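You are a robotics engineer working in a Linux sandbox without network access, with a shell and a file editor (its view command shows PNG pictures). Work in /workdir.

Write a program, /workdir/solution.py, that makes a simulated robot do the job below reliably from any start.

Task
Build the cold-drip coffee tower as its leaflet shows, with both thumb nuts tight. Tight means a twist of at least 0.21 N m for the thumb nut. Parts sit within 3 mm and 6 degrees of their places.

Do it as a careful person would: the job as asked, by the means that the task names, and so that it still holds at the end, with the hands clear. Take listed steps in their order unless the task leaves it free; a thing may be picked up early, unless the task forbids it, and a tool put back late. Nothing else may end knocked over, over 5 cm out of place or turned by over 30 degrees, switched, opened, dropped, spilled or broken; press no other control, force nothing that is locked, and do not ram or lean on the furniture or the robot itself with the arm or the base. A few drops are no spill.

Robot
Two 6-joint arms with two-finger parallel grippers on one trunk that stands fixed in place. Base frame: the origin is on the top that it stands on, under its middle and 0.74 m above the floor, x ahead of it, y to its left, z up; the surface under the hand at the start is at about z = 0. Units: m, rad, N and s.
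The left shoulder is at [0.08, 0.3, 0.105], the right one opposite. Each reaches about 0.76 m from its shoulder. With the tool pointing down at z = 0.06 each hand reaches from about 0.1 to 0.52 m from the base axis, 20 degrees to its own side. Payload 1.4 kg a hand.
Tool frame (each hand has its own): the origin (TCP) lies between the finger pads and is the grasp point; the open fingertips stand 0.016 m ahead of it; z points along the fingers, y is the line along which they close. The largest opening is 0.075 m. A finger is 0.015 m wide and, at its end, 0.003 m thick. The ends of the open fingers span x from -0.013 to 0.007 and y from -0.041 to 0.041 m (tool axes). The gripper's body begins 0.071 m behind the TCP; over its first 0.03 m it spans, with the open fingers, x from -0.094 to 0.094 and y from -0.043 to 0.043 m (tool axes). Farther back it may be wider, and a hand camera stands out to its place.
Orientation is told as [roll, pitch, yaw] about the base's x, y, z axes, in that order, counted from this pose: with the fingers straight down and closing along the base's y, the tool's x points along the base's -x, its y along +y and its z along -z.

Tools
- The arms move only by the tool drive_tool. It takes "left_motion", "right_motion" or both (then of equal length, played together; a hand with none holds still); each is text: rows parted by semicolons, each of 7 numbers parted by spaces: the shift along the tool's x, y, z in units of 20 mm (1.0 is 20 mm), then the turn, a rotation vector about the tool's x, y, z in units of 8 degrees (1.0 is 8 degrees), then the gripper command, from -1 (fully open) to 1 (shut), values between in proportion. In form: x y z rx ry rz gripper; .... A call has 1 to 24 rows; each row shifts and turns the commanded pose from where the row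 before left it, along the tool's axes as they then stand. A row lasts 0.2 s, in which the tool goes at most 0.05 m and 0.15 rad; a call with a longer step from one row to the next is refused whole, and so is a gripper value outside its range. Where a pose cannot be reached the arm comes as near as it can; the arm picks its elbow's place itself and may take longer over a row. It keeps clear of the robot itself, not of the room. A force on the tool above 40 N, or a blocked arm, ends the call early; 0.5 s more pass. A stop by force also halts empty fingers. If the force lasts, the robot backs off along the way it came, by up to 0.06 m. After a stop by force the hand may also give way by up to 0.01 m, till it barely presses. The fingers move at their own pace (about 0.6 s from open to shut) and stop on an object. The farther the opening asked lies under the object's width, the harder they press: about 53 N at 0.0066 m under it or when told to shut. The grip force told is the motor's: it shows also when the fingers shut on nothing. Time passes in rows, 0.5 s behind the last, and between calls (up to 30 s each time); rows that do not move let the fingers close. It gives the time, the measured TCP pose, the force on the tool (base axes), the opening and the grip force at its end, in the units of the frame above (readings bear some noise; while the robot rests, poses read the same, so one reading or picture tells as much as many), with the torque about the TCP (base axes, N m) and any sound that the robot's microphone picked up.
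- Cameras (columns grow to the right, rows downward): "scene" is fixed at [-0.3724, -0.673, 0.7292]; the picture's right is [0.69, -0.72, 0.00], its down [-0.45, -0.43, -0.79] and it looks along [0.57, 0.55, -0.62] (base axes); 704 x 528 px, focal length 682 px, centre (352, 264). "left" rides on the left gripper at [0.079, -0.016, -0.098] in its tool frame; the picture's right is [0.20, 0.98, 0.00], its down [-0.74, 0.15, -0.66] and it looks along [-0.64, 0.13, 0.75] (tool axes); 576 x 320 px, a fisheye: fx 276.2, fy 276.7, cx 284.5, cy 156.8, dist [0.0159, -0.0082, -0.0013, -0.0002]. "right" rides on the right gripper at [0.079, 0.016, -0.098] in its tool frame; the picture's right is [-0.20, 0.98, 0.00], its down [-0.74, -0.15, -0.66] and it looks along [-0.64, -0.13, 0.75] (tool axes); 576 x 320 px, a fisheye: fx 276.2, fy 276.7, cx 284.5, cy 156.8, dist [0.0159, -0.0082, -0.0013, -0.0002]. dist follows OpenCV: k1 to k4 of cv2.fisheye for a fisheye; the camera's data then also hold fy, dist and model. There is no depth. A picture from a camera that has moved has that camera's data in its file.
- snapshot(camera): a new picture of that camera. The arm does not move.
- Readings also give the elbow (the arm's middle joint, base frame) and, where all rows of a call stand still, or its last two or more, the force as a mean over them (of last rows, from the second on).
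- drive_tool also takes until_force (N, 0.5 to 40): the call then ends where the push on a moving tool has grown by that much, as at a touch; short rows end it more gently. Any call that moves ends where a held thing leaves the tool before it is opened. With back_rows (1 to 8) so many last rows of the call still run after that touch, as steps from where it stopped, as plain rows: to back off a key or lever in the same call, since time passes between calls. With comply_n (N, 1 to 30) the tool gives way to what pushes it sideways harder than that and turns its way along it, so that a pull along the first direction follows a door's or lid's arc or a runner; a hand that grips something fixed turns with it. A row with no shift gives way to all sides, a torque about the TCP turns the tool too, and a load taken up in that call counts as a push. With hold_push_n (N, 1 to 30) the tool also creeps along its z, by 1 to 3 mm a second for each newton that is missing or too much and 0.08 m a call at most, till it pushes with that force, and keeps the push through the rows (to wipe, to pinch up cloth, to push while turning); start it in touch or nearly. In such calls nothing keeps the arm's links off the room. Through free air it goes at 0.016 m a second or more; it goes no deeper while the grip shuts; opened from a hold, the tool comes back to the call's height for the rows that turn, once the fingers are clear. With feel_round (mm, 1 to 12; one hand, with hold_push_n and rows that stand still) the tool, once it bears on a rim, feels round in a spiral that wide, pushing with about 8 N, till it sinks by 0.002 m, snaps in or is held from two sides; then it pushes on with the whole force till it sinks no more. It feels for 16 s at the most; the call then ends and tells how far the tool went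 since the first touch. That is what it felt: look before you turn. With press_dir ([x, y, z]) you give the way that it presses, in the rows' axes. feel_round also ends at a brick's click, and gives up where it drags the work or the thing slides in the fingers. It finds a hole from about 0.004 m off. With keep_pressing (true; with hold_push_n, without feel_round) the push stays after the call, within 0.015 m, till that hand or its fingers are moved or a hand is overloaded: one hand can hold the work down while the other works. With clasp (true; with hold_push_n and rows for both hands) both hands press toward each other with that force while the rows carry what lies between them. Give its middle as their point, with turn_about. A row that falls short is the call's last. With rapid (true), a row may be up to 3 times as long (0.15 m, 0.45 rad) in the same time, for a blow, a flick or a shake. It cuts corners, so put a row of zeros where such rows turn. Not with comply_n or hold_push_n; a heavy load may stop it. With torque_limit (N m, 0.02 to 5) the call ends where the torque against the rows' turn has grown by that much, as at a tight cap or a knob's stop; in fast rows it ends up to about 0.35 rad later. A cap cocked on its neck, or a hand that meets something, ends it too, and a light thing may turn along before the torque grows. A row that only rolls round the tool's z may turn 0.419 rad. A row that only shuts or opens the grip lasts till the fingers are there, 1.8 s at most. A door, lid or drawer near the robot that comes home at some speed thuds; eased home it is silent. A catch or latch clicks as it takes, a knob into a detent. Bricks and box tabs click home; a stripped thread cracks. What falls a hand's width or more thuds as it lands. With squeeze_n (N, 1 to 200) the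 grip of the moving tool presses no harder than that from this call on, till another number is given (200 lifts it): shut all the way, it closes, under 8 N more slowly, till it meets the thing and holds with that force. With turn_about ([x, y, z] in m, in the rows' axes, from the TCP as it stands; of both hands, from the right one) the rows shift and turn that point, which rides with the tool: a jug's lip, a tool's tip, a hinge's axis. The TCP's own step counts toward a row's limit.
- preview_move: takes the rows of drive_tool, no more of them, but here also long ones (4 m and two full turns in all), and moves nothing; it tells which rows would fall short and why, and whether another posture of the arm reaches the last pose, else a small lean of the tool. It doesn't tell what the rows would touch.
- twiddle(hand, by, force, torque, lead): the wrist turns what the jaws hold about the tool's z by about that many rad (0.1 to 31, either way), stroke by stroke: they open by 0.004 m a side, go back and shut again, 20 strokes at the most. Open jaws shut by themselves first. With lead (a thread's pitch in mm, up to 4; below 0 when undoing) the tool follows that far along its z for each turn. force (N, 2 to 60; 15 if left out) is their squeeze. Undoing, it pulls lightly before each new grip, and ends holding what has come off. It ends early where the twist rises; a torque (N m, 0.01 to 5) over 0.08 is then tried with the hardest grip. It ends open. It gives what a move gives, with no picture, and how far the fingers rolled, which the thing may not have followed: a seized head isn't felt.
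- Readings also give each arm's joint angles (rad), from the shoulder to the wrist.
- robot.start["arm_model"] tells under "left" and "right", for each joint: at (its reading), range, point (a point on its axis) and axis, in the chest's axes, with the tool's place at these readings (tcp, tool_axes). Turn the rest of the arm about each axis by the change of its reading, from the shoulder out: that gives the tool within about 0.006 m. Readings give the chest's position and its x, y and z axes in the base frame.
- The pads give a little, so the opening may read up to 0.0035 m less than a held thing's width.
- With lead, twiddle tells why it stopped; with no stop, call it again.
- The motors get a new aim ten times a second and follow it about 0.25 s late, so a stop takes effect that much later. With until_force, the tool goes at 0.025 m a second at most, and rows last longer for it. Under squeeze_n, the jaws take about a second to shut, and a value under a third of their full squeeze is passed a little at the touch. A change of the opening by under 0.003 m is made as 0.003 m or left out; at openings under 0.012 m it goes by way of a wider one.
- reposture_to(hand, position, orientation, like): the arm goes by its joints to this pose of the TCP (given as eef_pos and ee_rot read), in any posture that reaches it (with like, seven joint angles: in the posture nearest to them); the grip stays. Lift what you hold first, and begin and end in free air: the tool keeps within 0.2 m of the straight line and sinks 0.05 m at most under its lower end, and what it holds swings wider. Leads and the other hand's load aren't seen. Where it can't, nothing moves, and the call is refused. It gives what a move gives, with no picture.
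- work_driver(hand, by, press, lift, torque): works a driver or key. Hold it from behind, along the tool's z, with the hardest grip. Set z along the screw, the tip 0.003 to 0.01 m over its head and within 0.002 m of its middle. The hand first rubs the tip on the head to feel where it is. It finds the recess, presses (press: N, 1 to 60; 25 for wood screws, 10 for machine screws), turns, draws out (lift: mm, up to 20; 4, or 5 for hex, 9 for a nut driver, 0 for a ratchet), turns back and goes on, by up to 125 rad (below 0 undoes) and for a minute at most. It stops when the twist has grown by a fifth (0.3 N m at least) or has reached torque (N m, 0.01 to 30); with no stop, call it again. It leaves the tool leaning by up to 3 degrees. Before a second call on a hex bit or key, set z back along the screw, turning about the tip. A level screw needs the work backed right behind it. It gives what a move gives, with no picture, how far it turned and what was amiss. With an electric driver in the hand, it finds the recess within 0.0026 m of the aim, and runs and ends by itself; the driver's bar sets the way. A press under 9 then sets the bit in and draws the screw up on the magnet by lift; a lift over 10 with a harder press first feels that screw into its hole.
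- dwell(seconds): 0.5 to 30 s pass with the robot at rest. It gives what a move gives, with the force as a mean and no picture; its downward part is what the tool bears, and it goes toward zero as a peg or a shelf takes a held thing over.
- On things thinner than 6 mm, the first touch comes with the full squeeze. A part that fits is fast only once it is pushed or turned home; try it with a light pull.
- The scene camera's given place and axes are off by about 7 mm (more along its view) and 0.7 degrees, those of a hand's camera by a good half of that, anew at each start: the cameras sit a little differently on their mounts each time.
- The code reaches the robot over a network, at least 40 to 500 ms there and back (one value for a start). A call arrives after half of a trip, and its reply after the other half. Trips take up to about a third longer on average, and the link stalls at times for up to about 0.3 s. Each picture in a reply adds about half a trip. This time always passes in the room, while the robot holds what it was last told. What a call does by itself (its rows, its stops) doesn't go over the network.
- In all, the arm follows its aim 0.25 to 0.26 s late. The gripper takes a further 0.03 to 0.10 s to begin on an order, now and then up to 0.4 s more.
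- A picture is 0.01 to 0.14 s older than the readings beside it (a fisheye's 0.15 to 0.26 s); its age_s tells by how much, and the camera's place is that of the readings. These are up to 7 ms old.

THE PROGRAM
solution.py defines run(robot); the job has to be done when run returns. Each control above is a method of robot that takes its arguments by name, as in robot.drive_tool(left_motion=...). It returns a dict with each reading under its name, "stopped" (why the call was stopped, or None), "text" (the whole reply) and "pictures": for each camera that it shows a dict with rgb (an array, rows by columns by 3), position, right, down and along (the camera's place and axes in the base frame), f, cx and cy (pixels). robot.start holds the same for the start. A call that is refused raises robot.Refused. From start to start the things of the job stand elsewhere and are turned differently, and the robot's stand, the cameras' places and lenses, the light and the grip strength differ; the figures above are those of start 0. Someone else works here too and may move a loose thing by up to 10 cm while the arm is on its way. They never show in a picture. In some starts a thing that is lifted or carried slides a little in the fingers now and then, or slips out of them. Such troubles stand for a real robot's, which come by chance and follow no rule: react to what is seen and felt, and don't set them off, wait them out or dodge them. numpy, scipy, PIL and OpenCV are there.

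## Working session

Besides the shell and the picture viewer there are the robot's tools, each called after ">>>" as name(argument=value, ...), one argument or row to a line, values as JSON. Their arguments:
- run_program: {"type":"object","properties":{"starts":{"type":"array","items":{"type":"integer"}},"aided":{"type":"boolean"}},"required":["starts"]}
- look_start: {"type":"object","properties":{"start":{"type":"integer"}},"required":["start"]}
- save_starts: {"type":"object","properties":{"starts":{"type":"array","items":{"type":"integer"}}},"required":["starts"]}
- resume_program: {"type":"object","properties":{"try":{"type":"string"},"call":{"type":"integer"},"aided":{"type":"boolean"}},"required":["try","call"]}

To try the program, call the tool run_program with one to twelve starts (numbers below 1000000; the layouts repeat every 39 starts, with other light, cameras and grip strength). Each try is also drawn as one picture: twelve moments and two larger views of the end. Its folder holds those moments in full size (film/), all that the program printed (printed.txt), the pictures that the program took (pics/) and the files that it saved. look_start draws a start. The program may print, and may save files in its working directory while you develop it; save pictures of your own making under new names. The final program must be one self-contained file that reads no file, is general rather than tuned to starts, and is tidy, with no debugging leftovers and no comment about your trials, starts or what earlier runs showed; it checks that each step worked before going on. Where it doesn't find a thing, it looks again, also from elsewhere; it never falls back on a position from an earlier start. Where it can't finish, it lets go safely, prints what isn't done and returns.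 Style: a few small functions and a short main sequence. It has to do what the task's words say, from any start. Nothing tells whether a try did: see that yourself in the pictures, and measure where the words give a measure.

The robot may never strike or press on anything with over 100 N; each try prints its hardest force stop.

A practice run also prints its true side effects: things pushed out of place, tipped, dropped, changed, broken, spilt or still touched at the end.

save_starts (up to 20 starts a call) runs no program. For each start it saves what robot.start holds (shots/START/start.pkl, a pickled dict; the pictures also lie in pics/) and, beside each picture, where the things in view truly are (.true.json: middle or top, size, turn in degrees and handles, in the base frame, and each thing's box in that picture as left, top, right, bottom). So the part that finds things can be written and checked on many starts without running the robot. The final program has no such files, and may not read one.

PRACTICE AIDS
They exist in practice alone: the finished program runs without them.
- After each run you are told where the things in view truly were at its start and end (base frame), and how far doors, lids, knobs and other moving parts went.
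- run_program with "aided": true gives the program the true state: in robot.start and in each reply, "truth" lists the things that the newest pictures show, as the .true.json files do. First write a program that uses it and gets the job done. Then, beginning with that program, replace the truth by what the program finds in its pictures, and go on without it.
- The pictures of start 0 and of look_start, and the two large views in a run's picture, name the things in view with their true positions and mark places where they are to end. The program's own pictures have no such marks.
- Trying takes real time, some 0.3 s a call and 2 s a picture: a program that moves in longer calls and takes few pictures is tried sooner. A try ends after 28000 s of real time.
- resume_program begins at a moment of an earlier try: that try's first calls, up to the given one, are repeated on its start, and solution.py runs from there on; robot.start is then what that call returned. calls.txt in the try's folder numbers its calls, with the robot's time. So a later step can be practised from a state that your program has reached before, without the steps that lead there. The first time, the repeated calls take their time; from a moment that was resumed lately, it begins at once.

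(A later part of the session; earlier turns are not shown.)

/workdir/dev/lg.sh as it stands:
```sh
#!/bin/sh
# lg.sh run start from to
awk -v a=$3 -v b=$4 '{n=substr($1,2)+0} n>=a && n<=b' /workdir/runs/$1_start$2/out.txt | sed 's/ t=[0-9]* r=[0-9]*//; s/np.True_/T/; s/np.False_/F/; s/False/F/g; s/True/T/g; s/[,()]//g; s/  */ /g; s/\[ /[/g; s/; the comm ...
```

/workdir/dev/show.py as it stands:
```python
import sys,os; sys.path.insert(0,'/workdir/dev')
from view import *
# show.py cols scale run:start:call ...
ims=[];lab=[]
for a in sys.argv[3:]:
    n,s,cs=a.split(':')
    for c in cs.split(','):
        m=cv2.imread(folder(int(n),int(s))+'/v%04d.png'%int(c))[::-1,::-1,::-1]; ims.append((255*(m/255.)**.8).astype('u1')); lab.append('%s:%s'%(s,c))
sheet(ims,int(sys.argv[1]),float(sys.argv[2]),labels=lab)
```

```bash
cd /workdir; cat src/d_see.py src/e_fit.py
```

```text
# ---------------------------------------------------------------- pictures

# Each material's mean and spread in red against blue, in greenness and in brightness, all as logarithms.
TINTS = {
    'blue': [(-.42, .028, 4.85), (.05, .016, .3)], 'table': [(.41, .066, 5.), (.08, .02, .3)],
    'wood': [(.5, -.018, 4.25), (.16, .026, .4)], 'brass': [(1.15, .32, 4.35), (.32, .11, .5)],
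    'glass': [(-.15, .085, 5.1), (.12, .028, .3)], 'orange': [(.74, .087, 5.), (.09, .024, .32)],
    'steel': [(-.06, 0, 4.7), (.1, .025, .5)], 'dark': [(-.04, 0, 3.7), (.11, .028, .45)],
    'paper': [(.06, .025, 5.25), (.08, .02, .25)]}
COLOURS = [*TINTS, 'vague']
ALIKE = [('steel', 'dark', .7), ('dark', 'steel', .3), ('glass', 'paper', .3)]
GAMMA = 2.
BLUE = np.array([100, 128, 152])


def materials(rgb):
    """For each pixel, how likely it shows each material."""
    red, green, blue = np.log(np.moveaxis(rgb, -1, 0) + 8)
    tint = np.array([red - blue, green - (red + blue) / 2, (red + green + blue) / 3])
    likely = np.array([(1 + sum(((value - mean) / spread) ** 2 for value, mean, spread in zip(tint, *each)) / 6) ** -4.5
                       / float(np.prod(each[1])) for each in TINTS.values()])
    likely /= likely.sum(0) + 3
    for material, like, part in ALIKE:
        likely[COLOURS.index(material)] += part * likely[COLOURS.index(like)] * (1 - likely[COLOURS.index(material)])
    return np.moveaxis(likely, 0, -1)


def balance(views):
    """The gains that give the board its usual blue in these pictures of one camera."""
    seen = []
    for view in views:
        pixels = np.mgrid[40:536:4, 2:320:4].reshape(2, -1).T
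        rays = view.rays(pixels) @ view.pose[:3, :3].T
        ground = view.pose[:3, 3] + rays * (view.pose[2, 3] / np.maximum(-rays[:, 2:], 1e-3))
        rgb = view.rgb[pixels[:, 1], pixels[:, 0]].astype(float)
        seen.append(rgb[(abs(ground[:, :2] - [.32, 0]) < [.2, .6]).all(1) & (rgb[:, 2] > 1.18 * rgb[:, 0] + 4)])
    return np.float32(BLUE / np.median(np.vstack(seen), 0))


class View:
    """A hand camera's picture, with the state of the robot when it was taken."""

    def __init__(self, arm, picture, arms):
        self.arm, self.rgb = arm, picture['rgb']
        self.focal, self.centre = np.array([picture['f'], picture['fy']]), np.array([picture['cx'], picture['cy']])
        self.lens = np.r_[picture['dist'][::-1], 1]
        self.joints = {each: (each.reading, each.map) for each in arms}
        self.limbs = arm.things()[:3] + [thing for each in arms if each is not arm for thing in each.things()]
        self.noise = np.zeros(6)
        self.locate()

    @cached_property
    def image(self):
        return np.uint16(np.minimum(cv2.GaussianBlur((self.rgb * self.arm.gains) ** GAMMA, (0, 0), .6), 65535))

    @cached_property
    def materials(self):
        return np.vstack([np.uint8(255 * materials(np.float32(strip) ** (1 / GAMMA))) for strip in np.split(self.image, 8)])

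    def inside(self, pixels):
        return (abs(pixels - self.centre) < self.centre - 4).all(-1) & (norm(pixels - self.centre, axis=-1) < 290)

    def tool(self, arm):
        """An arm's tool pose, and its motion for a unit of each of the arm's errors but the mount's."""
        reading, error_map = self.joints[arm]
        q = reading + error_map @ arm.errors[:WOBBLE.stop] + self.noise * (arm is self.arm)
        return frames(arm.stand, q)[-1], np.hstack([twists(arm.stand, q) @ error_map, adjoint(arm.stand)])

    def locate(self):
        """Sets the camera's pose, and gives its motion for a unit of each of the arm's error terms."""
        tool, motion = self.tool(self.arm)
        self.pose, self.limbs[0].local = tool @ self.arm.camera, tool
        return np.hstack([motion, adjoint(self.pose)])

    def pixels(self, points):
        """Where points of the base frame lie in the picture."""
        points = (points - self.pose[:3, 3]) @ self.pose[:3, :3]
        out = np.hypot(points[:, 0], points[:, 1]) + 1e-12
        angle = np.minimum(np.arctan2(out, points[:, 2]), 1.5)
        return points[:, :2] * (angle * np.polyval(self.lens, angle ** 2) / out)[:, None] * self.focal + self.centre

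    def rays(self, pixels):
        """The lines of sight of pixels, in the camera's axes."""
        flat = (pixels - self.centre) / self.focal
        angle = out = norm(flat, axis=1) + 1e-12
        for _ in range(4):
            angle = out / np.polyval(self.lens, angle ** 2)
        return np.c_[flat * (np.sin(angle) / out)[:, None], np.cos(angle)]

    def pose_of(self, thing):
        return self.tool(thing.holder)[0] @ thing.local if thing.holder in self.joints else thing.pose

    def cast(self, things, rays):
        """The distance, thing's number and colour that each ray from the camera meets first."""
        reach, owner, colour = np.full(len(rays), np.inf), np.full(len(rays), -1), np.full(len(rays), -1)
        intos = inv([self.pose_of(thing) for thing in things]) @ self.pose
        middles = ((np.array([thing.middle for thing in things]) - intos[:, :3, 3])[:, None] @ intos[:, :3, :3])[:, 0]
        clear = (middles ** 2).sum(1) - [thing.radius ** 2 for thing in things]
        for number in np.flatnonzero((clear < 0) | ((middles @ rays.T).max(1, initial=0) ** 2 > clear)):
            met, shown = things[number].meet(intos[number, :3, 3], rays @ intos[number, :3, :3].T)
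            first = met < reach
            reach[first], owner[first], colour[first] = met[first], number, shown[first]
        return reach, owner, colour

    def own_hand(self):
        """The pixels that the camera's own fingers and palm cover."""
        mask = np.zeros(self.rgb.shape[:2], np.uint8)
        for solid in self.limbs[0].solids[:5]:
            spots = self.pixels(carry(self.limbs[0].pose, solid.points))
            cv2.fillConvexPoly(mask, cv2.convexHull(spots.round().astype(np.int32)), 1)
        return mask


def matches(views):
    """Features seen in two pictures: the pictures' numbers and the two lines of sight."""
    sift = cv2.SIFT_create(1200, contrastThreshold=.012, enable_precise_upscale=True)
    features, pairs = [], []
    for view in views:
        free = np.uint8(cv2.dilate(view.own_hand(), np.ones((25, 25))) == 0)
        free[:, :30] = free[:, -35:] = 0
        spots, marks = sift.detectAndCompute(cv2.cvtColor(view.rgb, cv2.COLOR_RGB2GRAY), free)
        features.append((view.rays(np.array([spot.pt for spot in spots])), np.sqrt(marks / marks.sum(1)[:, None])))
    for i, (rays, marks) in enumerate(features):
        for j, (other_rays, other_marks) in enumerate(features[:i]):
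            gaps = 2 - 2 * marks @ other_marks.T
            best, two = gaps.argmin(1), np.partition(gaps, 1, axis=1)
            good = (two[:, 0] < .55 * two[:, 1]) & (gaps.argmin(0)[best] == np.arange(len(best)))
            if good.sum() >= 8:
                pairs.append(np.c_[np.tile([i, j], (good.sum(), 1)), rays[good], other_rays[best[good]]])
    return np.vstack(pairs)


def calibrate(arms, views):
    """Sets the arms' errors so that the lines of sight of matched features meet; gives their covariance."""
    pairs = matches(views)
    first, second = pairs[:, :2].T.astype(int)
    size, columns = len(SPREAD), (pairs[:, :2, None].astype(int) * 6 + np.arange(6)).ravel()
    spread = np.r_[SPREAD, SPREAD, np.tile(SPREAD[WOBBLE], len(views))]
    state = np.zeros(len(spread))
    for turn in range(22):
        motion = np.zeros((len(views), 6, len(state)))
        for i, view in enumerate(views):
            own = view.locate()
            motion[i, :, arms.index(view.arm) * size:][:, :size] = own
            motion[i, :, 2 * size + 6 * i:][:, :6] = own[:, WOBBLE]
        poses = np.array([view.pose for view in views])
        a, b = [(poses[index, :3, :3] @ rays[..., None])[..., 0] for index, rays in ((first, pairs[:, 2:5]), (second, pairs[:, 5:]))]
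        from_a, from_b = poses[first, :3, 3], poses[second, :3, 3]
        across_a, across_b = np.cross(from_b - from_a, a), np.cross(b, from_b - from_a)
        scale = norm(np.c_[across_a, across_b], axis=1)
        miss = (across_a * b).sum(1) / scale
        pull = np.cross(a, b) - (miss / scale)[:, None] * (np.cross(a, across_a) + np.cross(across_b, b))
        slope = np.c_[-pull, np.cross(a, across_b) - np.cross(from_a, pull), pull, np.cross(b, across_a) + np.cross(from_b, pull)]
        width = max(.0015, .05 * .75 ** turn)
        weight = 1 / (1 + (miss / width) ** 2) / width
        slope = sparse.csr_matrix(((slope * (weight / scale)[:, None]).ravel(), columns, np.arange(len(miss) + 1) * 12),
                                  (len(miss), 6 * len(views)))
        motion = motion.reshape(-1, len(state))
        information = motion.T @ (slope.T @ slope).toarray() @ motion + np.diag(spread ** -2)
        state -= np.linalg.solve(information, motion.T @ (slope.T @ (miss * weight)) + state / spread ** 2)
        for arm, errors in zip(arms, state[:2 * size].reshape(2, -1)):
            arm.errors = errors.copy()
            arm.correct()
        for view, noise in zip(views, state[2 * size:].reshape(-1, 6)):
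            view.noise = noise
    for view in views:
        view.locate()
    return inv(information)[:2 * size, :2 * size]


# ---------------------------------------------------------------- fitting outlines

class Outline:
    """The edges that things should show in a view, and the edges found near them."""

    def __init__(self, view, things, scene):
        self.view = view
        eye, scene = view.pose[:3, 3], things + [each for each in scene if each not in things] + view.limbs
        lines = []
        for number, thing in enumerate(things):
            pose = view.pose_of(thing)
            gap = max(norm(pose[:3, 3] - eye), .1) * GAPS.get(thing.kind, .012)
            parts = [line for solid in thing.solids for line in solid.edges(carry(inv(pose), eye[None])[0], gap)]
            points, ways = map(np.vstack, zip(*parts))
            lines.append(np.c_[carry(pose, points), ways @ pose[:3, :3].T, np.full(len(points), number)])
        lines = np.vstack(lines)
        lines = lines[view.inside(view.pixels(lines[:, :3]))]
        self.points, self.owner = lines[:, :3], lines[:, 6].astype(int)
        self.pixels = view.pixels(self.points)
        self.normals = unit(view.pixels(self.points + 1e-5 * lines[:, 3:6]) - self.pixels)[:, ::-1] * [1, -1]
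        own, self.colours = self.sides(scene, .2)
        self.expected = np.where(own, self.colours, -1)
        self.keep(own.any(1) & (self.colours[:, 0] != self.colours[:, 1]) & (self.colours.max(1) < len(TINTS)))
        self.keep((self.sides(scene, 1.8)[1] == self.colours).all(1))
        slope = np.stack([((view.pixels(self.points + step) - self.pixels) * self.normals).sum(1)
                          for step in 1e-5 * np.eye(3)], 1) / 1e-5
        self.slope = np.c_[slope, np.cross(self.points, slope)]

    def keep(self, chosen):
        for name, values in vars(self).items():
            if isinstance(values, np.ndarray):
                setattr(self, name, values[chosen])

    def across(self, offsets):
        return self.pixels[:, None] + np.reshape(offsets, (-1, 1)) * self.normals[:, None]

    def sides(self, scene, offset):
        """On either side of each edge point: whether its own thing shows there, and the colour."""
        rays = self.view.rays(self.across([-offset, offset]).reshape(-1, 2))
        _, owner, colour = self.view.cast(scene, rays)
        return owner.reshape(-1, 2) == self.owner[:, None], colour.reshape(-1, 2)

    def search(self, reach):
        """Sets the offsets and strengths of the likeliest edges within reach pixels of each point."""
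        offsets = np.arange(-reach - 3, reach + 3.1)
        spots = np.float32(self.across(offsets))
        profile = np.stack([ndimage.map_coordinates(plane, spots.T[::-1], np.float32, order=1, mode='nearest').T
                            for plane in self.view.image.transpose(2, 0, 1)], -1)
        change = norm(profile[:, 2:] - profile[:, :-2], axis=-1)
        before, here, after = change[:, 1:-3], change[:, 2:-2], change[:, 3:-1]
        profile **= 1 / GAMMA
        contrast = ((profile[:, 4:-2] - profile[:, 2:-4]) ** 2).sum(-1)
        strength = (here > before) * (here >= after) * contrast / (contrast + 12 ** 2) * self.view.inside(spots[:, 3:-3])
        found = offsets[3:-3] + (after - before) / np.maximum(4 * here - 2 * (before + after), 1e-6)
        likely, rows = materials(profile), np.arange(len(profile))
        ends = likely[:, 1:-5], likely[:, 5:-1]
        for side in 0, 1:
            inner, outer = [end[rows, :, self.expected[:, side]] for end in (ends[side], ends[1 - side])]
            agrees = np.clip(1.5 * (inner - outer) + .3 * inner + .03, 0, 1)
            strength *= np.where(self.expected[:, side, None] >= 0, agrees, 1)
        best = np.argsort(-strength * np.exp(-(offsets[3:-3] / reach) ** 2), axis=1)[:, :4]
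        self.found, self.strength = np.take_along_axis(found, best, 1), np.take_along_axis(strength, best, 1)


GAPS = {'board': .04, 'nut': .006, 'leaflet': .04}


def fit(views, things, scene, arms, covariance, seen=None, rounds=3, noise=1.):
    """Moves the things, and the arms' errors, so that the outlines of those seen meet their edges in the views.

    The state holds the errors of each arm, then a small step of each thing. Gives its new covariance
    and, for each thing seen, how many of its edge points were in view and which part of them was found.
    """
    size, seen = len(SPREAD), seen or things
    errors, poses = [arm.errors for arm in arms], [thing.local for thing in things]
    state, prior, doubt = np.zeros(len(covariance)), inv(covariance), covariance
    for turn in range(rounds):
        slopes, outlines = [], []
        for view in views:
            motion = np.zeros((len(seen), 6, len(state)))
            for number, thing in enumerate(seen):
                motion[number, :, size * len(arms) + 6 * things.index(thing):][:, :6] = adjoint(view.pose_of(thing))
                if thing.holder in arms:
                    motion[number, :, size * arms.index(thing.holder):][:, :MOUNT.start] = view.tool(thing.holder)[1]
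                elif thing.holder in things:
                    motion[number, :, size * len(arms) + 6 * things.index(thing.holder):][:, :6] = adjoint(thing.holder.pose)
            if view.arm in arms:
                motion[:, :, size * arms.index(view.arm):][:, :, :size] -= view.locate()
            outline = Outline(view, seen, scene)
            slope = np.zeros((len(outline.owner), len(state)))
            for number in np.unique(outline.owner):
                slope[outline.owner == number] = outline.slope[outline.owner == number] @ motion[number]
            outline.doubt = np.minimum(np.sqrt((slope @ doubt * slope).sum(1)), 12) * (1 if turn == 0 else 2) + .3 * (rounds - turn)
            outline.search(int(4 + 2.2 * outline.doubt.max(initial=0)))
            slopes.append(slope)
            outlines.append(outline)
        slope, start = np.vstack(slopes), state
        found, strength, widths, owner = [np.concatenate([getattr(outline, name) for outline in outlines])
                                          for name in ('found', 'strength', 'doubt', 'owner')]
        for cooling in 1, 1, .7, .5, .35, .2, .1, 0, 0:
            width = np.hypot(.7, widths * cooling)[:, None]
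            share = strength * np.exp(-((found - (slope @ (state - start))[:, None]) / width) ** 2 / 2)
            trust = share.sum(1) / (share.sum(1) + .15)
            target = (share * found).sum(1) / (share.sum(1) + 1e-12) + slope @ start
            weighted = slope.T * trust / (noise ** 2 + (widths * cooling) ** 2)
            doubt = inv(prior + weighted @ slope)
            state = doubt @ (weighted @ target)
        for arm, old, step in zip(arms, errors, state[:size * len(arms)].reshape(-1, size)):
            arm.errors = old + step
            arm.correct()
        for thing, old, step in zip(things, poses, state[size * len(arms):].reshape(-1, 6)):
            thing.local = old @ nudge(step)
    counts = np.bincount(owner, minlength=len(seen))
    support = np.bincount(owner, trust, len(seen)) / np.maximum(counts, 1)
    return (doubt + doubt.T) / 2, dict(zip(seen, zip(counts, support)))
```

```bash
cd /workdir; cat src/g_find.py
```

```text
# ---------------------------------------------------------------- finding things

FIXTURES = ('board', 'leaflet')
# Things that look the same upside down.
EVEN = ('tube', 'shelf')
# How a loose thing may rest: the tilts of its axis, and whether that tilt is free to change.
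ATTITUDES = [([0], 0), ([.2, .4, .8], 1), ([np.pi / 2], 0), ([np.pi], 0)]
POSTURES = {'board': 1, 'leaflet': 1, 'base': 2, 'shelf': 2, 'tube': 3}


class Votes:
    """For each cell of the space over the table, the share of the views that show each material there."""
    LOW, HIGH = np.array([0, -.7, -.016]), np.array([.68, .76, .104])

    def __init__(self, views, known, cell):
        self.cell, self.shape = cell, ((self.HIGH - self.LOW) / cell).round().astype(int)
        self.shares, depths = np.zeros((self.shape.prod(), len(TINTS)), np.uint8), []
        coarse = np.mgrid[2:320:4, 2:576:4][::-1].reshape(2, -1).T
        for view in views:
            depth = np.where(view.inside(coarse), view.cast(known + view.limbs, view.rays(coarse))[0], 0)
            depths.append(ndimage.minimum_filter(depth.reshape(80, 144), 3))
        for first in range(0, len(self.shares), 20000):
            cells = self.places(np.arange(first, min(first + 20000, len(self.shares))))
            sums, counts = np.zeros((len(cells), len(TINTS)), int), np.zeros((len(cells), 1))
            for view, depth in zip(views, depths):
                column, row = view.pixels(cells).round().astype(int).T
                seen = np.flatnonzero((column >= 0) & (column < 576) & (row >= 0) & (row < 320))
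                seen = seen[norm(cells[seen] - view.pose[:3, 3], axis=1) < depth[row[seen] // 4, column[seen] // 4]]
                sums[seen] += view.materials[row[seen], column[seen]]
                counts[seen] += 1
            self.shares[first:first + 20000] = sums / np.maximum(counts + .5, 2.5)

    def places(self, numbers):
        return np.transpose(np.unravel_index(numbers, self.shape)) * self.cell + self.LOW

    def mismatch(self, poses, points, colours, expected):
        """How little the votes around each pose follow those that a thing would get: 0 fully, 1 not at all."""
        cells = np.clip(((carry(poses, points) - self.LOW) / self.cell + .5).astype(int), 0, self.shape - 1)
        shares = self.shares[np.ravel_multi_index(np.moveaxis(cells, -1, 0), self.shape), colours] / 255
        pattern = (expected - expected.mean()) / expected.std()
        return 1 - shares @ pattern / len(pattern) / np.hypot(shares.std(-1), .1)


@lru_cache(None)
def template(kind):
    """Points in and around a thing, counted from its middle, each with a colour and the votes that it would get."""
    thing, rng = Thing(kind, shift()), np.random.default_rng(0)
    points = thing.points[rng.integers(len(thing.points), size=9000)]
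    points = points + rng.normal(0, {'board': (.06, .06, .004), 'leaflet': .04, 'base': .02}.get(kind, .012), points.shape)
    points = points[(points[:, 2] > -.012) & (points[:, 2] < .09)]
    shares = np.zeros((len(points), len(COLOURS) + 1))
    for heading, tilt in zip(np.arange(24) * 2.4, np.linspace(.3, 1.1, 24)):
        for_each = pointing(np.sin(heading) if kind == 'leaflet' else heading, tilt)[:3, 2]
        eye = thing.middle - for_each * (3 if kind == 'board' else .4)
        shares[np.arange(len(points)), thing.meet(eye, unit(points - eye))[1]] += 1 / 24
    weights = shares[:, :len(TINTS)].mean(0)
    colours = rng.choice(len(TINTS), len(points), p=unit(weights ** .35 * (weights > .08 * weights.max())) ** 2)
    expected = shares[np.arange(len(points)), colours]
    chosen = rng.choice(len(points), 500, replace=False, p=unit(.3 + abs(expected - .4)) ** 2)
    return points[chosen] - thing.middle, colours[chosen], expected[chosen]


def distinct(poses, costs, count, gap):
    """The numbers of cheap poses that differ in place or in the way they point, with not too many in one place."""
    costs, chosen = costs.copy(), []
    while len(chosen) < count and costs.min() < np.inf:
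        chosen.append(costs.argmin())
        turned, away = norm(poses[:, :3, 2:] - poses[chosen[-1], :3, 2:], axis=1).T * [[2], [1 / gap]]
        costs += np.where(np.hypot(turned, away) < 1, np.inf, (away < 4) * .6 / count)
    return chosen


def guesses(votes, kind, tilts, free, rng):
    """The likeliest poses of a kind of thing in one attitude, found by climbing from random ones."""
    thing, (points, colours, expected) = Thing(kind, shift()), template(kind)
    count, size, main = 6000, norm(points, axis=1).mean(), np.bincount(colours, expected).argmax()
    seeds = votes.places(np.flatnonzero(votes.shares[:, main] > 100))
    if not len(seeds):
        return []
    yaws, rolls = rng.uniform(-np.pi, np.pi, (2, count)) * (.02 if kind in FIXTURES else 1)
    poses = shift(*seeds[rng.integers(len(seeds), size=count)].T) @ spin(2, yaws) @ spin(1, rng.choice(tilts, count)) @ spin(2, rolls)
    poses = poses @ shift(*-rng.choice(points[(colours == main) & (expected > .6)], count).T)
    lowest = poses[:, 2, 3] + (poses[:, 2, :3] @ (thing.points[::1 + len(thing.points) // 80] - thing.middle).T).min(1)
    poses[:, 2, 3] += rng.choice([0] if kind in FIXTURES else [0, .01, .01, .035], count) - lowest
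    costs = np.concatenate([votes.mismatch(some, points[:200], colours[:200], expected[:200]) for some in np.split(poses, 12)])
    for keep, rounds, reach in (200, 14, .3), (50, 25, .15), (20, 40, .06):
        poses = poses[distinct(poses, costs, keep, .3 * size)]
        costs = votes.mismatch(poses, points, colours, expected)
        for _ in range(rounds):
            steps = rng.normal(0, reach, (len(poses), 6)) * (rng.random((len(poses), 6)) < .5)
            tried = nudge(steps * ([size, size, 0, 0, 0, .3] if kind in FIXTURES else [size, size, .02, free, free, 1]))
            tried[:, :3, :3], tried[:, :3, 3] = tried[:, :3, :3] @ poses[:, :3, :3], tried[:, :3, 3] + poses[:, :3, 3]
            new = votes.mismatch(tried, points, colours, expected)
            poses[new < costs], costs = tried[new < costs], np.minimum(new, costs)
    return [(costs[i], poses[i] @ shift(*-thing.middle)) for i in distinct(poses, costs, 7, .5 * size)]


def showing(views, thing, scene):
    """The nearest views in which a thing is mostly in sight."""
    def share(view):
        points = carry(inv(view.pose) @ view.pose_of(thing), thing.points[::1 + len(thing.points) // 40])
        free = view.cast(scene + view.limbs, unit(points))[0] > norm(points, axis=1) - .01
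        return (free & view.inside(view.pixels(carry(view.pose, points)))).mean()

    views = sorted(views, key=lambda view: norm(view.pose[:3, 3] - thing.centre))
    return list(islice((view for view in views if share(view) > (.2 if thing.kind in FIXTURES else .45)), 9))


def explained(views, thing, scene):
    """By how much area, on average over the views, a thing makes the pictures look more as they do."""
    gains = [0]
    for view in views:
        spots = view.pixels(carry(view.pose_of(thing), thing.points))
        low, high = np.maximum(spots.min(0), 0).astype(int), np.minimum(spots.max(0) + 1, [576, 320]).astype(int)
        stride = 1 + int(np.prod(np.maximum(high - low, 0)) ** .5 / 50)
        pixels = np.mgrid[low[0]:high[0]:stride, low[1]:high[1]:stride].reshape(2, -1).T
        rays = view.rays(pixels)
        (reach, _, colour), (behind, _, usual) = view.cast([thing], rays), view.cast(scene + view.limbs, rays)
        shown = (reach < behind + .002) & view.inside(pixels)
        likely = np.c_[view.materials[pixels[shown, 1], pixels[shown, 0]] / 255, np.full(shown.sum(), .2)]
        rows = np.arange(len(likely))
        gains.append((likely[rows, colour[shown]] - likely[rows, usual[shown]]) @ (reach[shown] * stride / view.focal[0]) ** 2)
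    return sum(gains) / (len(views) + .5)


def plausible(thing, scene):
    """1 for a thing that rests upright on others; less if it hovers, sinks into them or is upside down."""
    gap = min(other.distance(carry(thing.pose, thing.points)).min() for other in scene)
    return (.3 + .7 * np.exp(-(gap / .0045) ** 4)) * (.7 if thing.pose[2, 2] < -.2 else 1)


class Guess:
    """A thing fitted alone to the views, starting from a pose, with a score for how well it accounts for them."""

    def __init__(self, kind, pose, views, scene, level=False):
        self.thing = thing = Thing(kind, pose)
        self.views, self.support = showing(views, thing, scene), 0
        spread = [8, 8, .1, .01, .01, 1.5] if kind in FIXTURES else [3, 3, .2, .05, .05, 5] if level else [3, 3, 3, 5, 5, 5]
        root = adjoint(shift(*thing.middle)) * np.multiply(spread, [MM] * 3 + [DEG] * 3)
        if self.views:
            count, support = fit(self.views, [thing], scene, [], root @ root.T, rounds=4, noise=2.)[1][thing]
            self.support = support * count / (count + 20) * (1.12 if level else 1)
        self.rate(scene)

    def rate(self, scene):
        self.score = self.support * plausible(self.thing, scene) * explained(self.views, self.thing, scene)


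def levelled(thing, scene):
    """The pose of a nearly upright thing when it stands level on what is under its middle."""
    x, y, z = thing.centre
    heights = [z - other.meet(carry(inv(other.pose), np.array([[x, y, z]]))[0], -other.pose[2:3, :3])[0][0] for other in scene]
    return shift(x, y, max(0, *heights)) @ spin(2, np.arctan2(thing.pose[1, 0], thing.pose[0, 0])) @ shift(*-thing.middle * [1, 1, 0])


def polished(best, scene, rng):
    """The best of a guess and of fits that start near it."""
    kind, middle = best.thing.kind, shift(*best.thing.middle)
    tries, lean = {'board': (12, 0), 'leaflet': (12, 0), 'nut': (36, .6)}.get(kind, (7, .12))
    for _ in range(tries):
        if best.support > .72:
            break
        step = rng.normal(0, [.002, .002, .002, lean, lean, .05] if lean else [.015, .015, 0, 0, 0, .03])
        best = max(best, Guess(kind, best.thing.pose @ middle @ nudge(step) @ inv(middle), best.views, scene), key=lambda guess: guess.score)
    if best.thing.pose[2, 2] < -.2:
        bulk = shift(*max(best.thing.solids, key=lambda solid: len(solid.points)).ball[0])
        best = max(best, Guess(kind, best.thing.pose @ bulk @ spin(0, np.pi) @ inv(bulk), best.views, scene), key=lambda guess: guess.score)
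    if best.thing.pose[2, 2] > .85:
        best = max(best, Guess(kind, levelled(best.thing, scene), best.views, scene, True), key=lambda guess: guess.score)
    return best


def haunts(rig, thing):
    """Where a thing that has gone missing may be: where it was last seen, where it stood before, and in the tower."""
    poses = [] if thing.rested is None else [thing.pose, thing.rested]
    for step in STEPS:
        if poses and step.kind == thing.kind and rig.one('base') in rig.things:
            poses += [rig.one('base').pose @ shift(step.x * MM, 0, z * MM) for z in range(int(step.seat), int(step.rim) + 7, 6)]
    return poses


def find(rig, views, kinds, need):
    """Looks in the views for the lost things of some kinds; tells whether any showed with the needed support."""
    for view in views:
        view.locate()
    scene, wanted, count = rig.things + rig.fixed, [thing for thing in rig.lost if thing.kind in kinds], len(rig.lost)
    cell = .008 if all(thing.kind in ('base', *FIXTURES) for thing in wanted) else .0045
    votes = Votes(views, [thing for thing in scene if thing.kind not in ('table', 'board')], cell)
    options = [Guess(thing.kind, pose, views, scene) for thing in wanted for pose in haunts(rig, thing)]
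    for kind in sorted({thing.kind for thing in wanted}):
        found = [guess for attitude in ATTITUDES[:POSTURES.get(kind)] for guess in guesses(votes, kind, *attitude, rig.rng)]
        options += [Guess(kind, pose, views, scene) for cost, pose in found if cost < min(cost for cost, _ in found) + .27]
    while options:
        best = max(options, key=lambda guess: guess.score)
        options.remove(best)
        best = polished(best, scene, rig.rng) if best.support > .17 and best.score > 0 else best
        rig.guesses = getattr(rig, 'guesses', []) + [best]  # DEV
        if best.support > need and best.score > 0:
            thing = next(thing for thing in rig.lost if thing.kind == best.thing.kind)
            thing.local = thing.rested = best.thing.pose
            thing.unclear = best.support < (.72 if thing.kind == 'nut' else .52) or thing.pose[2, 2] < -.2
            best.thing = thing  # DEV
            rig.lost.remove(thing)
            rig.doubt(thing, (8, 8, .1, .01, .01, 1)) if thing.kind in FIXTURES else rig.loosen(thing, 1.5)
            scene = rig.things + rig.fixed
            options = [guess for guess in options if any(guess.thing.kind == other.kind for other in rig.lost)]
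            for guess in options:
                if norm(guess.thing.centre - thing.centre) < .2:
                    guess.rate(scene)
    return len(rig.lost) < count
```

```bash
cd /workdir; for s in 35 0 12 3 5 11 1 9 2 17 22; do echo "== $s"; grep -h 'PRINT\|LOSE' runs/016_start$s/out.txt | sed 's/ r=[0-9]*//; s/PRINT Setback at the//' | grep -v 'out of reach' | cut -c1-150; done; ls runs/016_start0 | grep -v '^v' 
```

```text
== 35
[724 t=1394]  nut: the nut is not between the fingers.
[951 t=1862]  nut: stopped in row 1 (right hand): the held thing left the tool; the commanded pose is now the measured one.
[1069 t=2095] LOSE nut 22.09976134095564 (np.int64(107), np.float64(0.08754112706049907)) err[17.1 -2.5  6.1] tilt 0.2/90
[1069 t=2095]  nut: the nut is not where it was.
[1199 t=2383]  nut: the nut does not sit right.
[1431 t=2942] LOSE base 2.9412370119590823 (np.int64(53), np.float64(0.28515376380970026)) err[-3.5 -3.   2.4] tilt 0.3/0 yaw 82.0/-97.0
[1431 t=2942]  flask: the base is not where it was.
[1535 t=3182] PRINT The tower is built.
== 0
[60 t=117]  carafe: stopped in row 6 (left hand): the held thing left the tool; the commanded pose is now the measured one.
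[60 t=117] LOSE carafe 0 (np.int64(241), np.float64(0.683499368737971)) err[  1.2 -84.5 138.2] tilt 17.6/0
[497 t=875] LOSE nut 0 (np.int64(124), np.float64(0.309915541699095)) err[ 6.5 -1.3  2.8] tilt 1.3/0
[497 t=875]  nut: the nut is not where it was.
[567 t=1032] LOSE nut 0 (np.int64(136), np.float64(0.3261512086020512)) err[ 6.3 -0.6  3.7] tilt 2.2/0
[567 t=1032]  nut: the nut is not where it was.
[903 t=1814] LOSE nut 5.660147789181478 (np.int64(27), np.float64(0.040364896696982275)) err[ 5.3 -0.1  1.8] tilt 0.2/0
[903 t=1814]  nut: the nut is not where it was.
[976 t=1984] LOSE nut 3.982949635666528 (np.int64(26), np.float64(0.09680962939744123)) err[ 5.4 -0.2  1.8] tilt 0.8/0
[976 t=1984]  nut: the nut is not where it was.
[1050 t=2166] LOSE nut 7.017614836014589 (np.int64(30), np.float64(0.016079505466180352)) err[5.8 0.3 1.5] tilt 0.5/0
[1050 t=2166]  nut: the nut is not where it was.
[1133 t=2360] LOSE nut 0 (np.int64(45), np.float64(0.2506951021763806)) err[ 5.8 -0.2  1.8] tilt 0.4/0
[1133 t=2360]  nut: the nut is not where it was.
[1622 t=3431]  nut: the nut does not get tight.
[1728 t=3644] PRINT Not done: strainer.
== 12
[54 t=109] LOSE shelf 14.311111115208323 (np.int64(103), np.float64(0.2239411564434452)) err[ 5.1 -1.4 -0.4] tilt 14.5/14 yaw -78.4/-78.0
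[54 t=109]  carafe: the shelf is not where it was.
[108 t=234] LOSE shelf 15.781834571413409 (np.int64(105), np.float64(0.20421811880145146)) err[ 5.  -1.4 -1.2] tilt 14.7/14 yaw 101.7/-78.0
[108 t=234]  carafe: the shelf is not where it was.
[194 t=420]  tube: no clear way for the left arm.
[1161 t=2317] PRINT The tower is built.
== 3
[166 t=293] LOSE shelf 16.552162855925584 (np.int64(254), np.float64(0.04309796430093019)) err[ 35.6 -80.7   8.4] tilt 8.1/0 yaw 122.7/113.0
[166 t=293]  shelf: the shelf is not where it was.
[432 t=728] LOSE shelf 0 (np.int64(235), np.float64(0.27570324317456263)) err[-0.3  5.5  0.1] tilt 0.1/0 yaw 113.3/113.0
[432 t=728]  shelf: the shelf is not where it was.
[491 t=853] LOSE shelf 0 (np.int64(239), np.float64(0.25177951971556495)) err[-0.5  6.   0.1] tilt 0.0/0 yaw 113.1/113.0
[491 t=853]  shelf: the shelf is not where it was.
[553 t=988] LOSE shelf 1.5237228999271712 (np.int64(157), np.float64(0.23095346375091036)) err[-0.3  5.4 -0.4] tilt 0.0/0 yaw 113.5/113.0
[553 t=988]  shelf: the shelf is not where it was.
[986 t=1830]  nut: row 1 steps farther than a row can; nothing moved.
[1013 t=1881]  nut: the nut is not between the fingers.
[1026 t=1904]  nut: row 1 steps farther than a row can; nothing moved.
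[1060 t=1978]  nut: stopped in row 2 (right hand): the held thing left the tool; the commanded pose is now the measured one.
[1065 t=1984]  nut: row 1 steps farther than a row can; nothing moved.
[1074 t=1997]  nut: the nut is not between the fingers.
[1084 t=2009]  nut: row 1 steps farther than a row can; nothing moved.
[1084 t=2009] PRINT Giving up: too many setbacks at the nut.
[1088 t=2022] PRINT Not done: nut, flask, lid.
== 5
[54 t=99] LOSE shelf 19.03909586111964 (np.int64(106), np.float64(0.1519762438434076)) err[4.3 1.  1.5] tilt 14.3/15 yaw -79.4/100.0
[54 t=99]  carafe: the shelf is not where it was.
[483 t=751]  nut: the nut slid in the fingers.
[1125 t=2137]  nut: the nut does not get tight.
[1357 t=2578] PRINT The tower is built.
== 11
[835 t=1401]  nut: the nut is not between the fingers.
[878 t=1469]  nut: the nut is not between the fingers.
[1159 t=1939] PRINT The tower is built.
== 1
[53 t=113] LOSE carafe 24.2395566434397 (np.int64(64), np.float64(0.059220726141564754)) err[ 41.9 -54.6   2.4] tilt 0.1/0
[53 t=113]  carafe: the carafe is not where it was.
[171 t=342] PRINT Giving up: too many setbacks at the tube.
[182 t=367] PRINT Not done: tube, tube, shelf, grounds, strainer, tube, tube, shelf, nut, nut, flask, lid.
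== 9
[1232 t=2380]  nut: the nut does not get tight.
[1476 t=2868] PRINT The left arm stays where it is: no clear way for the left arm.
[1478 t=2879] PRINT The tower is built.
== 2
[83 t=139] LOSE grounds 16.403421469489444 (np.int64(41), np.float64(0.10394499839318967)) err[46.7 -3.3  0.5] tilt 0.2/0
[83 t=139]  carafe: the grounds is not where it was.
[649 t=1140]  nut: stopped in row 7 (left hand): the held thing left the tool; the commanded pose is now the measured one.
[649 t=1140] LOSE nut 0 (np.int64(82), np.float64(0.43596850103972956)) err[171.3 -98.5  -1.7] tilt 23.9/0
[717 t=1282]  nut: stopped in row 7 (left hand): the held thing left the tool; the commanded pose is now the measured one.
[717 t=1282] LOSE nut 0 (np.int64(109), np.float64(0.5828972379412289)) err[  59.4 -120.    30.5] tilt 13.9/0
[893 t=1604]  nut: the nut did not go in.
[893 t=1604]  nut: no way to take the nut.
[893 t=1604]  nut: no way to take the nut.
[893 t=1604]  nut: no way to take the nut.
[893 t=1604]  nut: no way to take the nut.
[893 t=1604] PRINT Giving up: too many setbacks at the nut.
[895 t=1641] PRINT Not done: nut, flask, lid.
== 17
[80 t=153]  tube: no clear way for the left arm.
[786 t=1596]  nut: the nut does not get tight.
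[843 t=1689]  nut: the nut does not sit right.
[1228 t=2459] PRINT Not done: flask.
== 22
[216 t=411] LOSE nut 14.206407405234074 (np.int64(0), np.float64(0.0)) err[ 2.7 -3.6  5.1] tilt 42.0/0
[216 t=411]  grounds: the nut is not where it was.
[1081 t=2228]  nut: the nut does not get tight.
[1525 t=2884]  nut: the nut does not get tight.
[1932 t=3504]  nut: the nut does not get tight.
[2356 t=4144]  nut: the nut does not get tight.
[2787 t=4836]  nut: the nut does not get tight.
[3204 t=5508]  nut: the nut does not get tight.
[3204 t=5508] PRINT Giving up: too many setbacks at the nut.
[3208 t=5521] PRINT Not done: nut, flask, lid.
calls.txt
ck_0.pkl
ck_1.pkl
ck_10.pkl
ck_11.pkl
ck_12.pkl
ck_13.pkl
ck_14.pkl
ck_15.pkl
ck_2.pkl
ck_3.pkl
ck_4.pkl
ck_5.pkl
ck_6.pkl
ck_7.pkl
ck_8.pkl
ck_9.pkl
film
film.png
log.pkl
out.txt
pics
printed.txt
s_left.png
s_right.png
s_scene.png
solution.py
```

```bash
cd /workdir; cat dev/replay.py dev/view.py dev/layouts.py; dev/lg.sh 016 3 405 440; dev/lg.sh 016 0 480 500;  dev/lg.sh 016 0 885 905
```

```text
import sys,types,glob,pickle,numpy as np,cv2,time
sys.path.insert(0,'/workdir/dev')
from view import load,sheet,folder
np.set_printoptions(precision=4,suppress=True,linewidth=200)
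S=types.ModuleType('S'); sys.modules['S']=S
for f in sorted(glob.glob('/workdir/src/[a-z]_*.py'))+['/workdir/dev/log.py']: exec(compile(open(f).read(),f,'exec'),S.__dict__)
S.say=print
def replay(n,s=None,upto=None):
    d=folder(n,s); log=load(n,s) if n>8 else None
    if log is None:
        log=load(n,s); log[0][2]['pictures']=pickle.load(open('/workdir/shots/%s/start.pkl'%d.split('start')[-1],'rb'))['pictures']
    rig=S.Rig(types.SimpleNamespace(start=log[0][2])); T={a:S.frames(a.plan,a.aim)[-1] for a in rig.arms}; views=[]
    for i,(name,k,r,_) in enumerate(log[1:upto],1):
        if name=='snapshot':
            if k['camera']=='scene': continue
            a=rig.arms[k['camera']=='right']; v=S.View(a,r['pictures'][a.name],rig.arms); v.i=i; v.truth=r.get('truth'); views.append(v)
        elif 'left_eef_pos' in r:
            for a in rig.arms:
                if name=='drive_tool' and a.name+'_motion' in k:
                    for row in k[a.name+'_motion'].split(';'): T[a]=T[a]@S.nudge(np.array(row.split()[:6],float)*np.repeat([.02,8*S.DEG],3))
                    a.aim=S.solve(a.plan,T[a])
                a.read(r)
    return rig,views,log
def calibrated(n,s):
    rig,views,log=replay(n,s,46); f='/tmp/cal_%d_%d.pkl'%(n,s)
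    try: P,E,N=pickle.load(open(f,'rb'))
    except Exception:
        P=S.calibrate(rig.arms,views[:28]); E=[a.errors for a in rig.arms]; N=[v.noise for v in views]; pickle.dump((P,E,N),open(f,'wb'))
    for a,e in zip(rig.arms,E): a.errors=e.copy(); a.correct()
    for v,e in zip(views,N): v.noise=e.copy(); v.locate()
    return rig,views,log,P
def side(v,pose,R=36,z0=-6,z1=86,k=6,grid=True):
    "picture rectified to the limb plane of an axis"
    eye=S.carry(S.inv(pose),v.pose[None,:3,3])[0]; r,z=np.meshgrid(np.arange(-R*k,R*k)/k*1e-3,np.arange(z1*k,z0*k,-1)/k*1e-3)
    a=np.arctan2(eye[1],eye[0])+np.arccos(np.clip(r/np.hypot(*eye[:2]),-1,1))
    uv=v.pixels(S.carry(pose,np.stack([r*np.cos(a),r*np.sin(a),z],-1).reshape(-1,3))).reshape(*r.shape,2).astype('f')
    m=cv2.remap(v.rgb,uv[...,0],uv[...,1],cv2.INTER_CUBIC); m=(255*(m/255.)**.75).astype('u1')
    if grid:
        for zz in range(-(-z0//5)*5,z1,5):
            for rr in range(-R//5*5+5,R,5): cv2.circle(m,((rr+R)*k,(z1-zz)*k),1+(rr==0 or zz%10==0 and rr%10==0),(255,0,0),-1)
            if zz%10==0: cv2.putText(m,str(zz),(0,(z1-zz)*k+4),0,.4,(255,255,0))
    return m
def overlay(v,things,scene=None,k=2,crop=None,gam=.8):
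    v.locate(); o=S.Outline(v,things,scene or things); o.search(4); m=cv2.resize((255*(v.rgb/255.)**gam).astype('u1'),None,fx=k,fy=k,interpolation=cv2.INTER_CUBIC)
    good=((o.strength*np.exp(-o.found**2)).sum(1)>.15)
    for p,g in zip(o.pixels,good): cv2.circle(m,tuple(((p+.5)*k*16-8).round().astype(int)),12,(0,255,0) if g else (255,0,0),-1,cv2.LINE_AA,4)
    if crop is not None:
        c=(v.pixels(np.array([crop[0]]))[0]*k).astype(int); r=crop[1]*k; m=np.pad(m,((r+900,r+900),(r+900,r+900),(0,0)))[c[1]+900:c[1]+900+2*r,c[0]+900:c[0]+900+2*r]
    return np.ascontiguousarray(m[::-1,::-1])
def report(things):
    for t in things:
        if hasattr(t,'truth'):
            c=S.carry(t.pose,np.array([[0,0,t.truth['size'][2]/2]]))[0]; print('  %-8s err'%t.kind,((c-t.truth['centre'])*1e3).round(1),'tilt %.1f/%s'%(np.degrees(np.arccos(t.pose[2,2])),t.truth['tilt']),'yaw %.1f/%s'%(np.degrees(np.arctan2(t.pose[1,0],t.pose[0,0])),t.truth['yaw']) if t.kind in('base','shelf','board','leaflet') else '',getattr(t,'sup',''))
from scipy.linalg import block_diag
def free_views(n,s,iters=2,verbose=False):
    "camera poses from outlines alone, things held near their true places"
    rig,V,log,P=calibrated(n,s); T=[t for t in S.true_things(log[0][2]['truth']) if t.kind!='leaflet' and t.truth['tilt']<1]; sc=T+[S.Thing('table',np.eye(4))]+[S.Thing('x',t.local@S.shift(z=0),[S.Round('paper',55 if t.kind!='shelf' else 100,-20,80)]) for t in S.true_things(log[0][2]['truth']) if t.truth['tilt']>=1]
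    for a in rig.arms: a.gains=S.balance([v for v in V[:28] if v.arm is a])
    T0=[t.local for t in T]; P=block_diag(P*4,*[np.diag(np.array([3e-4,3e-4,1e-5,1e-5,1e-5,.005])**2) for t in T])
    S.fit(V[:28],T,sc,rig.arms,P,rounds=4,noise=2)
    for t,p in zip(T,T0): t.local=p
    for it in range(iters):
        for v in V:
            v.locate()
            if len(S.Outline(v,T,sc).owner)<150: v.n=0; continue
            e=v.arm.errors; sp=np.full(36,1e-7); sp[S.MOUNT]=[.004]*3+[.012]*3 if it==0 else [.002]*3+[.005]*3
            C,sup=S.fit([v],T,sc,[v.arm],np.diag(np.r_[sp,np.full(6*len(T),1e-7)]**2),rounds=4); v.locate(); cam=v.pose; v.arm.errors=e; v.C=C[S.MOUNT,S.MOUNT]
            r,m=v.joints[v.arm]; v.noise=S.solve(v.arm.stand,cam@S.inv(v.arm.camera))-r-m@e[:24]; v.locate(); v.n=sum(a*b for a,b in sup.values()); v.sup=v.n/sum(a for a,b in sup.values())
        S.fit([v for v in V if v.n],T,sc,[],np.diag(np.tile([1e-4,1e-4,1e-6,1e-6,1e-6,.002],len(T))**2),rounds=1,noise=3)
    return rig,V,T,sc
def plane(v,pose,z,R=45,k=6,cx=0,RY=None):
    RY=RY or R; x,y=np.meshgrid(np.arange(-R*k,R*k)/k+cx,np.arange(RY*k,-RY*k,-1)/k)
    uv=v.pixels(S.carry(pose,np.stack([x,y,z+0*x],-1).reshape(-1,3)*1e-3)).reshape(*x.shape,2).astype('f')
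    m=cv2.remap(v.rgb,uv[...,0],uv[...,1],cv2.INTER_CUBIC); m=(255*(m/255.)**.7).astype('u1')
    for yy in range(-RY//5*5+5,RY,5):
        for xx in range(-(-(cx-R)//5)*5,cx+R,5): cv2.circle(m,((xx+R-cx)*k,(RY-yy)*k),1+(xx==0 or yy==0),(255,0,0),-1)
    return m
import pickle,sys,glob,numpy as np,cv2
def folder(n,s=None): return sorted(glob.glob('/workdir/runs/%03d_%s'%(n,'*' if s is None else 'start%d'%s)))[0]
def load(n,s=None):
    d=folder(n,s); log=pickle.load(open(d+'/log.pkl','rb'))
    for i,e in enumerate(log):
        for c,p in e[2].get('pictures',{}).items(): p['rgb']=cv2.imread(d+('/v%04d.png'%i if i else '/s_%s.png'%c))[...,::-1].copy()
    return log
def shots(log):
    out=[];r=log[0][2]
    for i,e in enumerate(log):
        if 'left_eef_pos' in e[2]: r=e[2]
        if e[0]=='snapshot': c=e[1]['camera']; out.append(dict(i=i,cam=c,pic=e[2]['pictures'][c],r=r,truth=e[2].get('truth'),cmd=e[3]))
    return out
def sheet(ims,cols,scale=1,path='/tmp/m.png',labels=None):
    ims=[cv2.resize(np.ascontiguousarray(m),None,fx=scale,fy=scale,interpolation=cv2.INTER_CUBIC if scale>1 else cv2.INTER_AREA) for m in ims]
    H=max(m.shape[0] for m in ims);W=max(m.shape[1] for m in ims)
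    S=np.zeros((H*(-(-len(ims)//cols)),W*cols,3),np.uint8)
    for i,m in enumerate(ims):
        if m.ndim==2: m=np.dstack([m]*3)
        if labels is not None: cv2.putText(m,str(labels[i]),(3,16),0,.55,(255,255,0),2)
        S[i//cols*H:i//cols*H+m.shape[0],i%cols*W:i%cols*W+m.shape[1]]=m
    cv2.imwrite(path,S[...,::-1])
import sys,json,glob; sys.path.insert(0,'/workdir/dev')
from replay import *
def truth(n):
    T={}
    fs=sorted(glob.glob('/workdir/shots/%d/pics/*.true.json'%n))
    out=[]
    for f in fs:
        for t in json.load(open(f))['things']:
            if not any(u['name']==t['name'] and u['centre']==t['centre'] for u in out): out.append(t)
    return out
if __name__=='__main__':
    ims=[]
    for n in range(39):
        if n==30: continue
        m=np.full((215,400,3),235,'u1'); P=lambda x,y:(int(200-y*290),int(205-x*290))
        T=S.true_things(truth(n))
        for t in sorted(T,key=lambda t:t.kind!='board'):
            col={'board':(150,180,220),'base':(140,80,40),'carafe':(255,140,0),'tube':(0,0,0),'shelf':(190,120,70),'grounds':(0,180,180),'strainer':(120,120,120),'flask':(0,80,255),'lid':(120,0,0),'nut':(200,180,0),'leaflet':(255,255,255)}[t.kind]
            for s in t.solids[:3]:
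                p=S.carry(t.pose,s.points); cv2.fillConvexPoly(m,cv2.convexHull(np.array([P(*q[:2]) for q in p])),col)
            if t.truth['tilt']>2 and t.kind!='leaflet': cv2.putText(m,str(int(t.truth['tilt'])),P(*t.truth['centre'][:2]),0,.45,(255,0,0),1)
        for y in(.3,-.3): cv2.circle(m,P(.06,y),6,(0,0,0),1)
        cv2.putText(m,'%d (%d)'%(n,len(T)),(3,16),0,.55,(0,0,0),2); ims.append(m)
    sheet(ims[:20],4,path='/tmp/a.png'); sheet(ims[20:],4,path='/tmp/b.png')
[407] look lr tube 103/0.65 err[-4.5 2.7 -2.6] tilt 1.3/1 | at [73.6 -2.7 234. ] lean [0.3 1.2] | base 149/0.71 err[-4. 3.9 0. ] tilt 0.1/0 yaw -90.5/-90.0
[408] slide miss [1. 0.1 0.2] F [0.7 -2.5 3.9]
[409] creep 1 miss [[0.5 -0.4 -0.3]]
[411] look lr tube 93/0.60 err[-4.3 3. -2.8] tilt 0.2/1 | at [75.5 0.3 221.8] lean [0.1 -0. ] | base 145/0.72 err[-4. 3.8 0. ] tilt 0.1/0 yaw -90.5/-90.0
[411] creep 0 miss [[0.3 -0.5 -0.2]]
[413] look lr tube 89/0.60 err[-4.3 3. -2.7] tilt 0.3/1 | at [75.4 0.2 222. ] lean [0.2 -0. ] | base 141/0.74 err[-3.9 3.8 0. ] tilt 0.1/0 yaw -90.5/-90.0
[414] slide miss [-0.2 -0.5 1. ] F [0.3 -3.2 3.6]
[416] look lr tube 98/0.76 err[-4.8 2.9 0.8] tilt 1.1/1 | at [75.6 0.8 211.4] lean [-0.2 -1.1] | base 134/0.74 err[-4.2 3.5 -0. ] tilt 0.1/0 yaw -90.5/-90.0
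[416] ENTERED T
[417] slide miss [-1. -1.1 1.4] F [0.9 -0.8 2.4]
[419] look lr tube 45/0.60 err[-4.4 2.4 0.5] tilt 0.7/1 | at [75.9 0.1 116.2] lean [-0.5 -0.6] | base 159/0.70 err[-4.4 3.1 -0.1] tilt 0.1/0 yaw -90.5/-90.0
[419] RELEASE off [0.8 -0.5 1.2 0.1 -0.8 0.2]
[420] grip l 38.0 -> 37.8 0.0
[421] slide miss [0.3 -2.3 2.8] F [2.1 4.0 -2.1]
[423] look lr tube 105/0.73 err[-4.9 3.7 -0.6] tilt 0.3/0 | at [75.5 0.1 115.1] lean [0.2 -0.2] | base 183/0.73 err[-4.2 3.4 -0.1] tilt 0.1/0 yaw -90.6/-90.0
[423] DONE mount tube setbacks 0 err[-4.9 3.7 -0.6] tilt 0.3/0 [75.5 0.1 115.1]
[423] CHECKPOINT 8 cpu 174 MB 345
[423] TAKE shelf left cost 4.9 at [12.9371 -26.6096 19.0177] t 40
[426] grip l 29.0 -> 28.8 0.1
[430] look l shelf 153/0.35 err[0.2 4.8 0.3] tilt 0.0/0 yaw 113.3/113.0
[432] look l shelf 235/0.28 err[-0.3 5.5 0.1] tilt 0.1/0 yaw 113.3/113.0
[432] LOSE shelf 0 np.int64235 np.float640.27570324317456263 err[-0.3 5.5 0.1] tilt 0.1/0 yaw 113.3/113.0
[432] PRINT Setback at the shelf: the shelf is not where it was.
[432] RECOVER 1
[433] grip l 4.0 -> 3.8 0.2
[483] INSPECTED nut err[7.1 -1. 2.9] tilt 0.0/0
[483] TAKE nut right cost 2.9 at [6.2301 -3.597 20.0177] t 40
[484] grip r 47.6 -> 47.2 0.1
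[486] look r nut 40/0.77 err[7.3 -0.9 2.5] tilt 1.8/0
[488] look r nut 116/0.72 err[6.1 -1.4 2.8] tilt 1.7/0
[489] slide miss [-5.1 -4.8 4.2] F [1.6 0.8 3.2]
[491] creep 2 miss [[0.2 -0.5 2.4]]
[492] look r nut 113/0.70 err[6.4 -1.6 2.5] tilt 1.2/0
[493] slide miss [-5. -3.7 1.5] F [1.8 1.2 2.2]
[496] creep 3 miss [[-0.4 0.0 0.5]]
[497] look r nut 124/0.31 err[6.5 -1.3 2.8] tilt 1.3/0
[497] LOSE nut 0 np.int64124 np.float640.309915541699095 err[6.5 -1.3 2.8] tilt 1.3/0
[497] PRINT Setback at the nut: the nut is not where it was.
[497] RECOVER 1
[499] grip r 4.0 -> 4.7 0.0
[885] look l nut 117/0.46 err[7.2 1.6 2.4] tilt 1.0/0 | at [-76.3 1. 205.5] lean [-1.1 -0.1] | base 0/0.00 err[5.5 0.7 2.1] tilt 0.4/0 yaw -100.1/-99.0 MISS strainer 12 18/0.29
[885] creep 0 miss [[0.2 -0.5 0.1]]
[886] grip l 0.0 -> 26.1 36.2
[887] # drive_tool ['stopped in row 4 left hand: the torque grew by the amount asked']
[889] grip l 41.6 -> 42.1 0.0
[889] STROKE 1 T T z 205.51 w 0.0261 36.7 F [0.1 6.5 -0.8] M [0.17 -0.03 0.05] before: nut [0.362 -0.045 0.223] -4.0 base [0.35 -0.119 0.12] -99.0 0
[890] slide miss [1.4 0.1 1.1] F [-0.8 7.1 -6.0]
[890] DONE screw nut setbacks 0 err[7.2 1.6 2.4] tilt 1.0/0 [-76.3 1. 205.5]
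[890] CHECKPOINT 11 cpu 245 MB 387
[890] TAKE nut right cost 3.0 at [6.2301 3.597 20.0177] t 40
[891] grip l 4.0 -> 4.7 0.0
[893] grip r 47.6 -> 47.2 0.0
[896] look r nut 69/0.67 err[5.2 -0.2 1.8] tilt 0.2/0 MISS strainer 12 0/0.00
[897] slide miss [-5.1 0.5 -4. ] F [-0.1 -1.1 2.0]
[898] creep 1 miss [[-0.7 0.9 -1.7]]
[899] look r nut 62/0.65 err[5.2 -0.1 1.9] tilt 0.2/0 MISS strainer 12 0/0.00
[900] slide miss [-5.6 4.5 -3.3] F [0.4 -1.7 3.0]
[902] creep 2 miss [[-0.0 0.2 0.5]]
[903] look r nut 27/0.04 err[5.3 -0.1 1.8] tilt 0.2/0 MISS strainer 12 0/0.00 MISS nut 6 27/0.04
[903] LOSE nut 5.660147789181478 np.int6427 np.float640.040364896696982275 err[5.3 -0.1 1.8] tilt 0.2/0
[903] PRINT Setback at the nut: the nut is not where it was.
[903] RECOVER 1
[905] grip r 4.0 -> 4.3 0.1
```

```bash
cd /workdir; python3 dev/show.py 3 1 16:3:432,491,553 16:0:497,903,976 16:12:54,108 16:5:54
```

```text
(no output)
```

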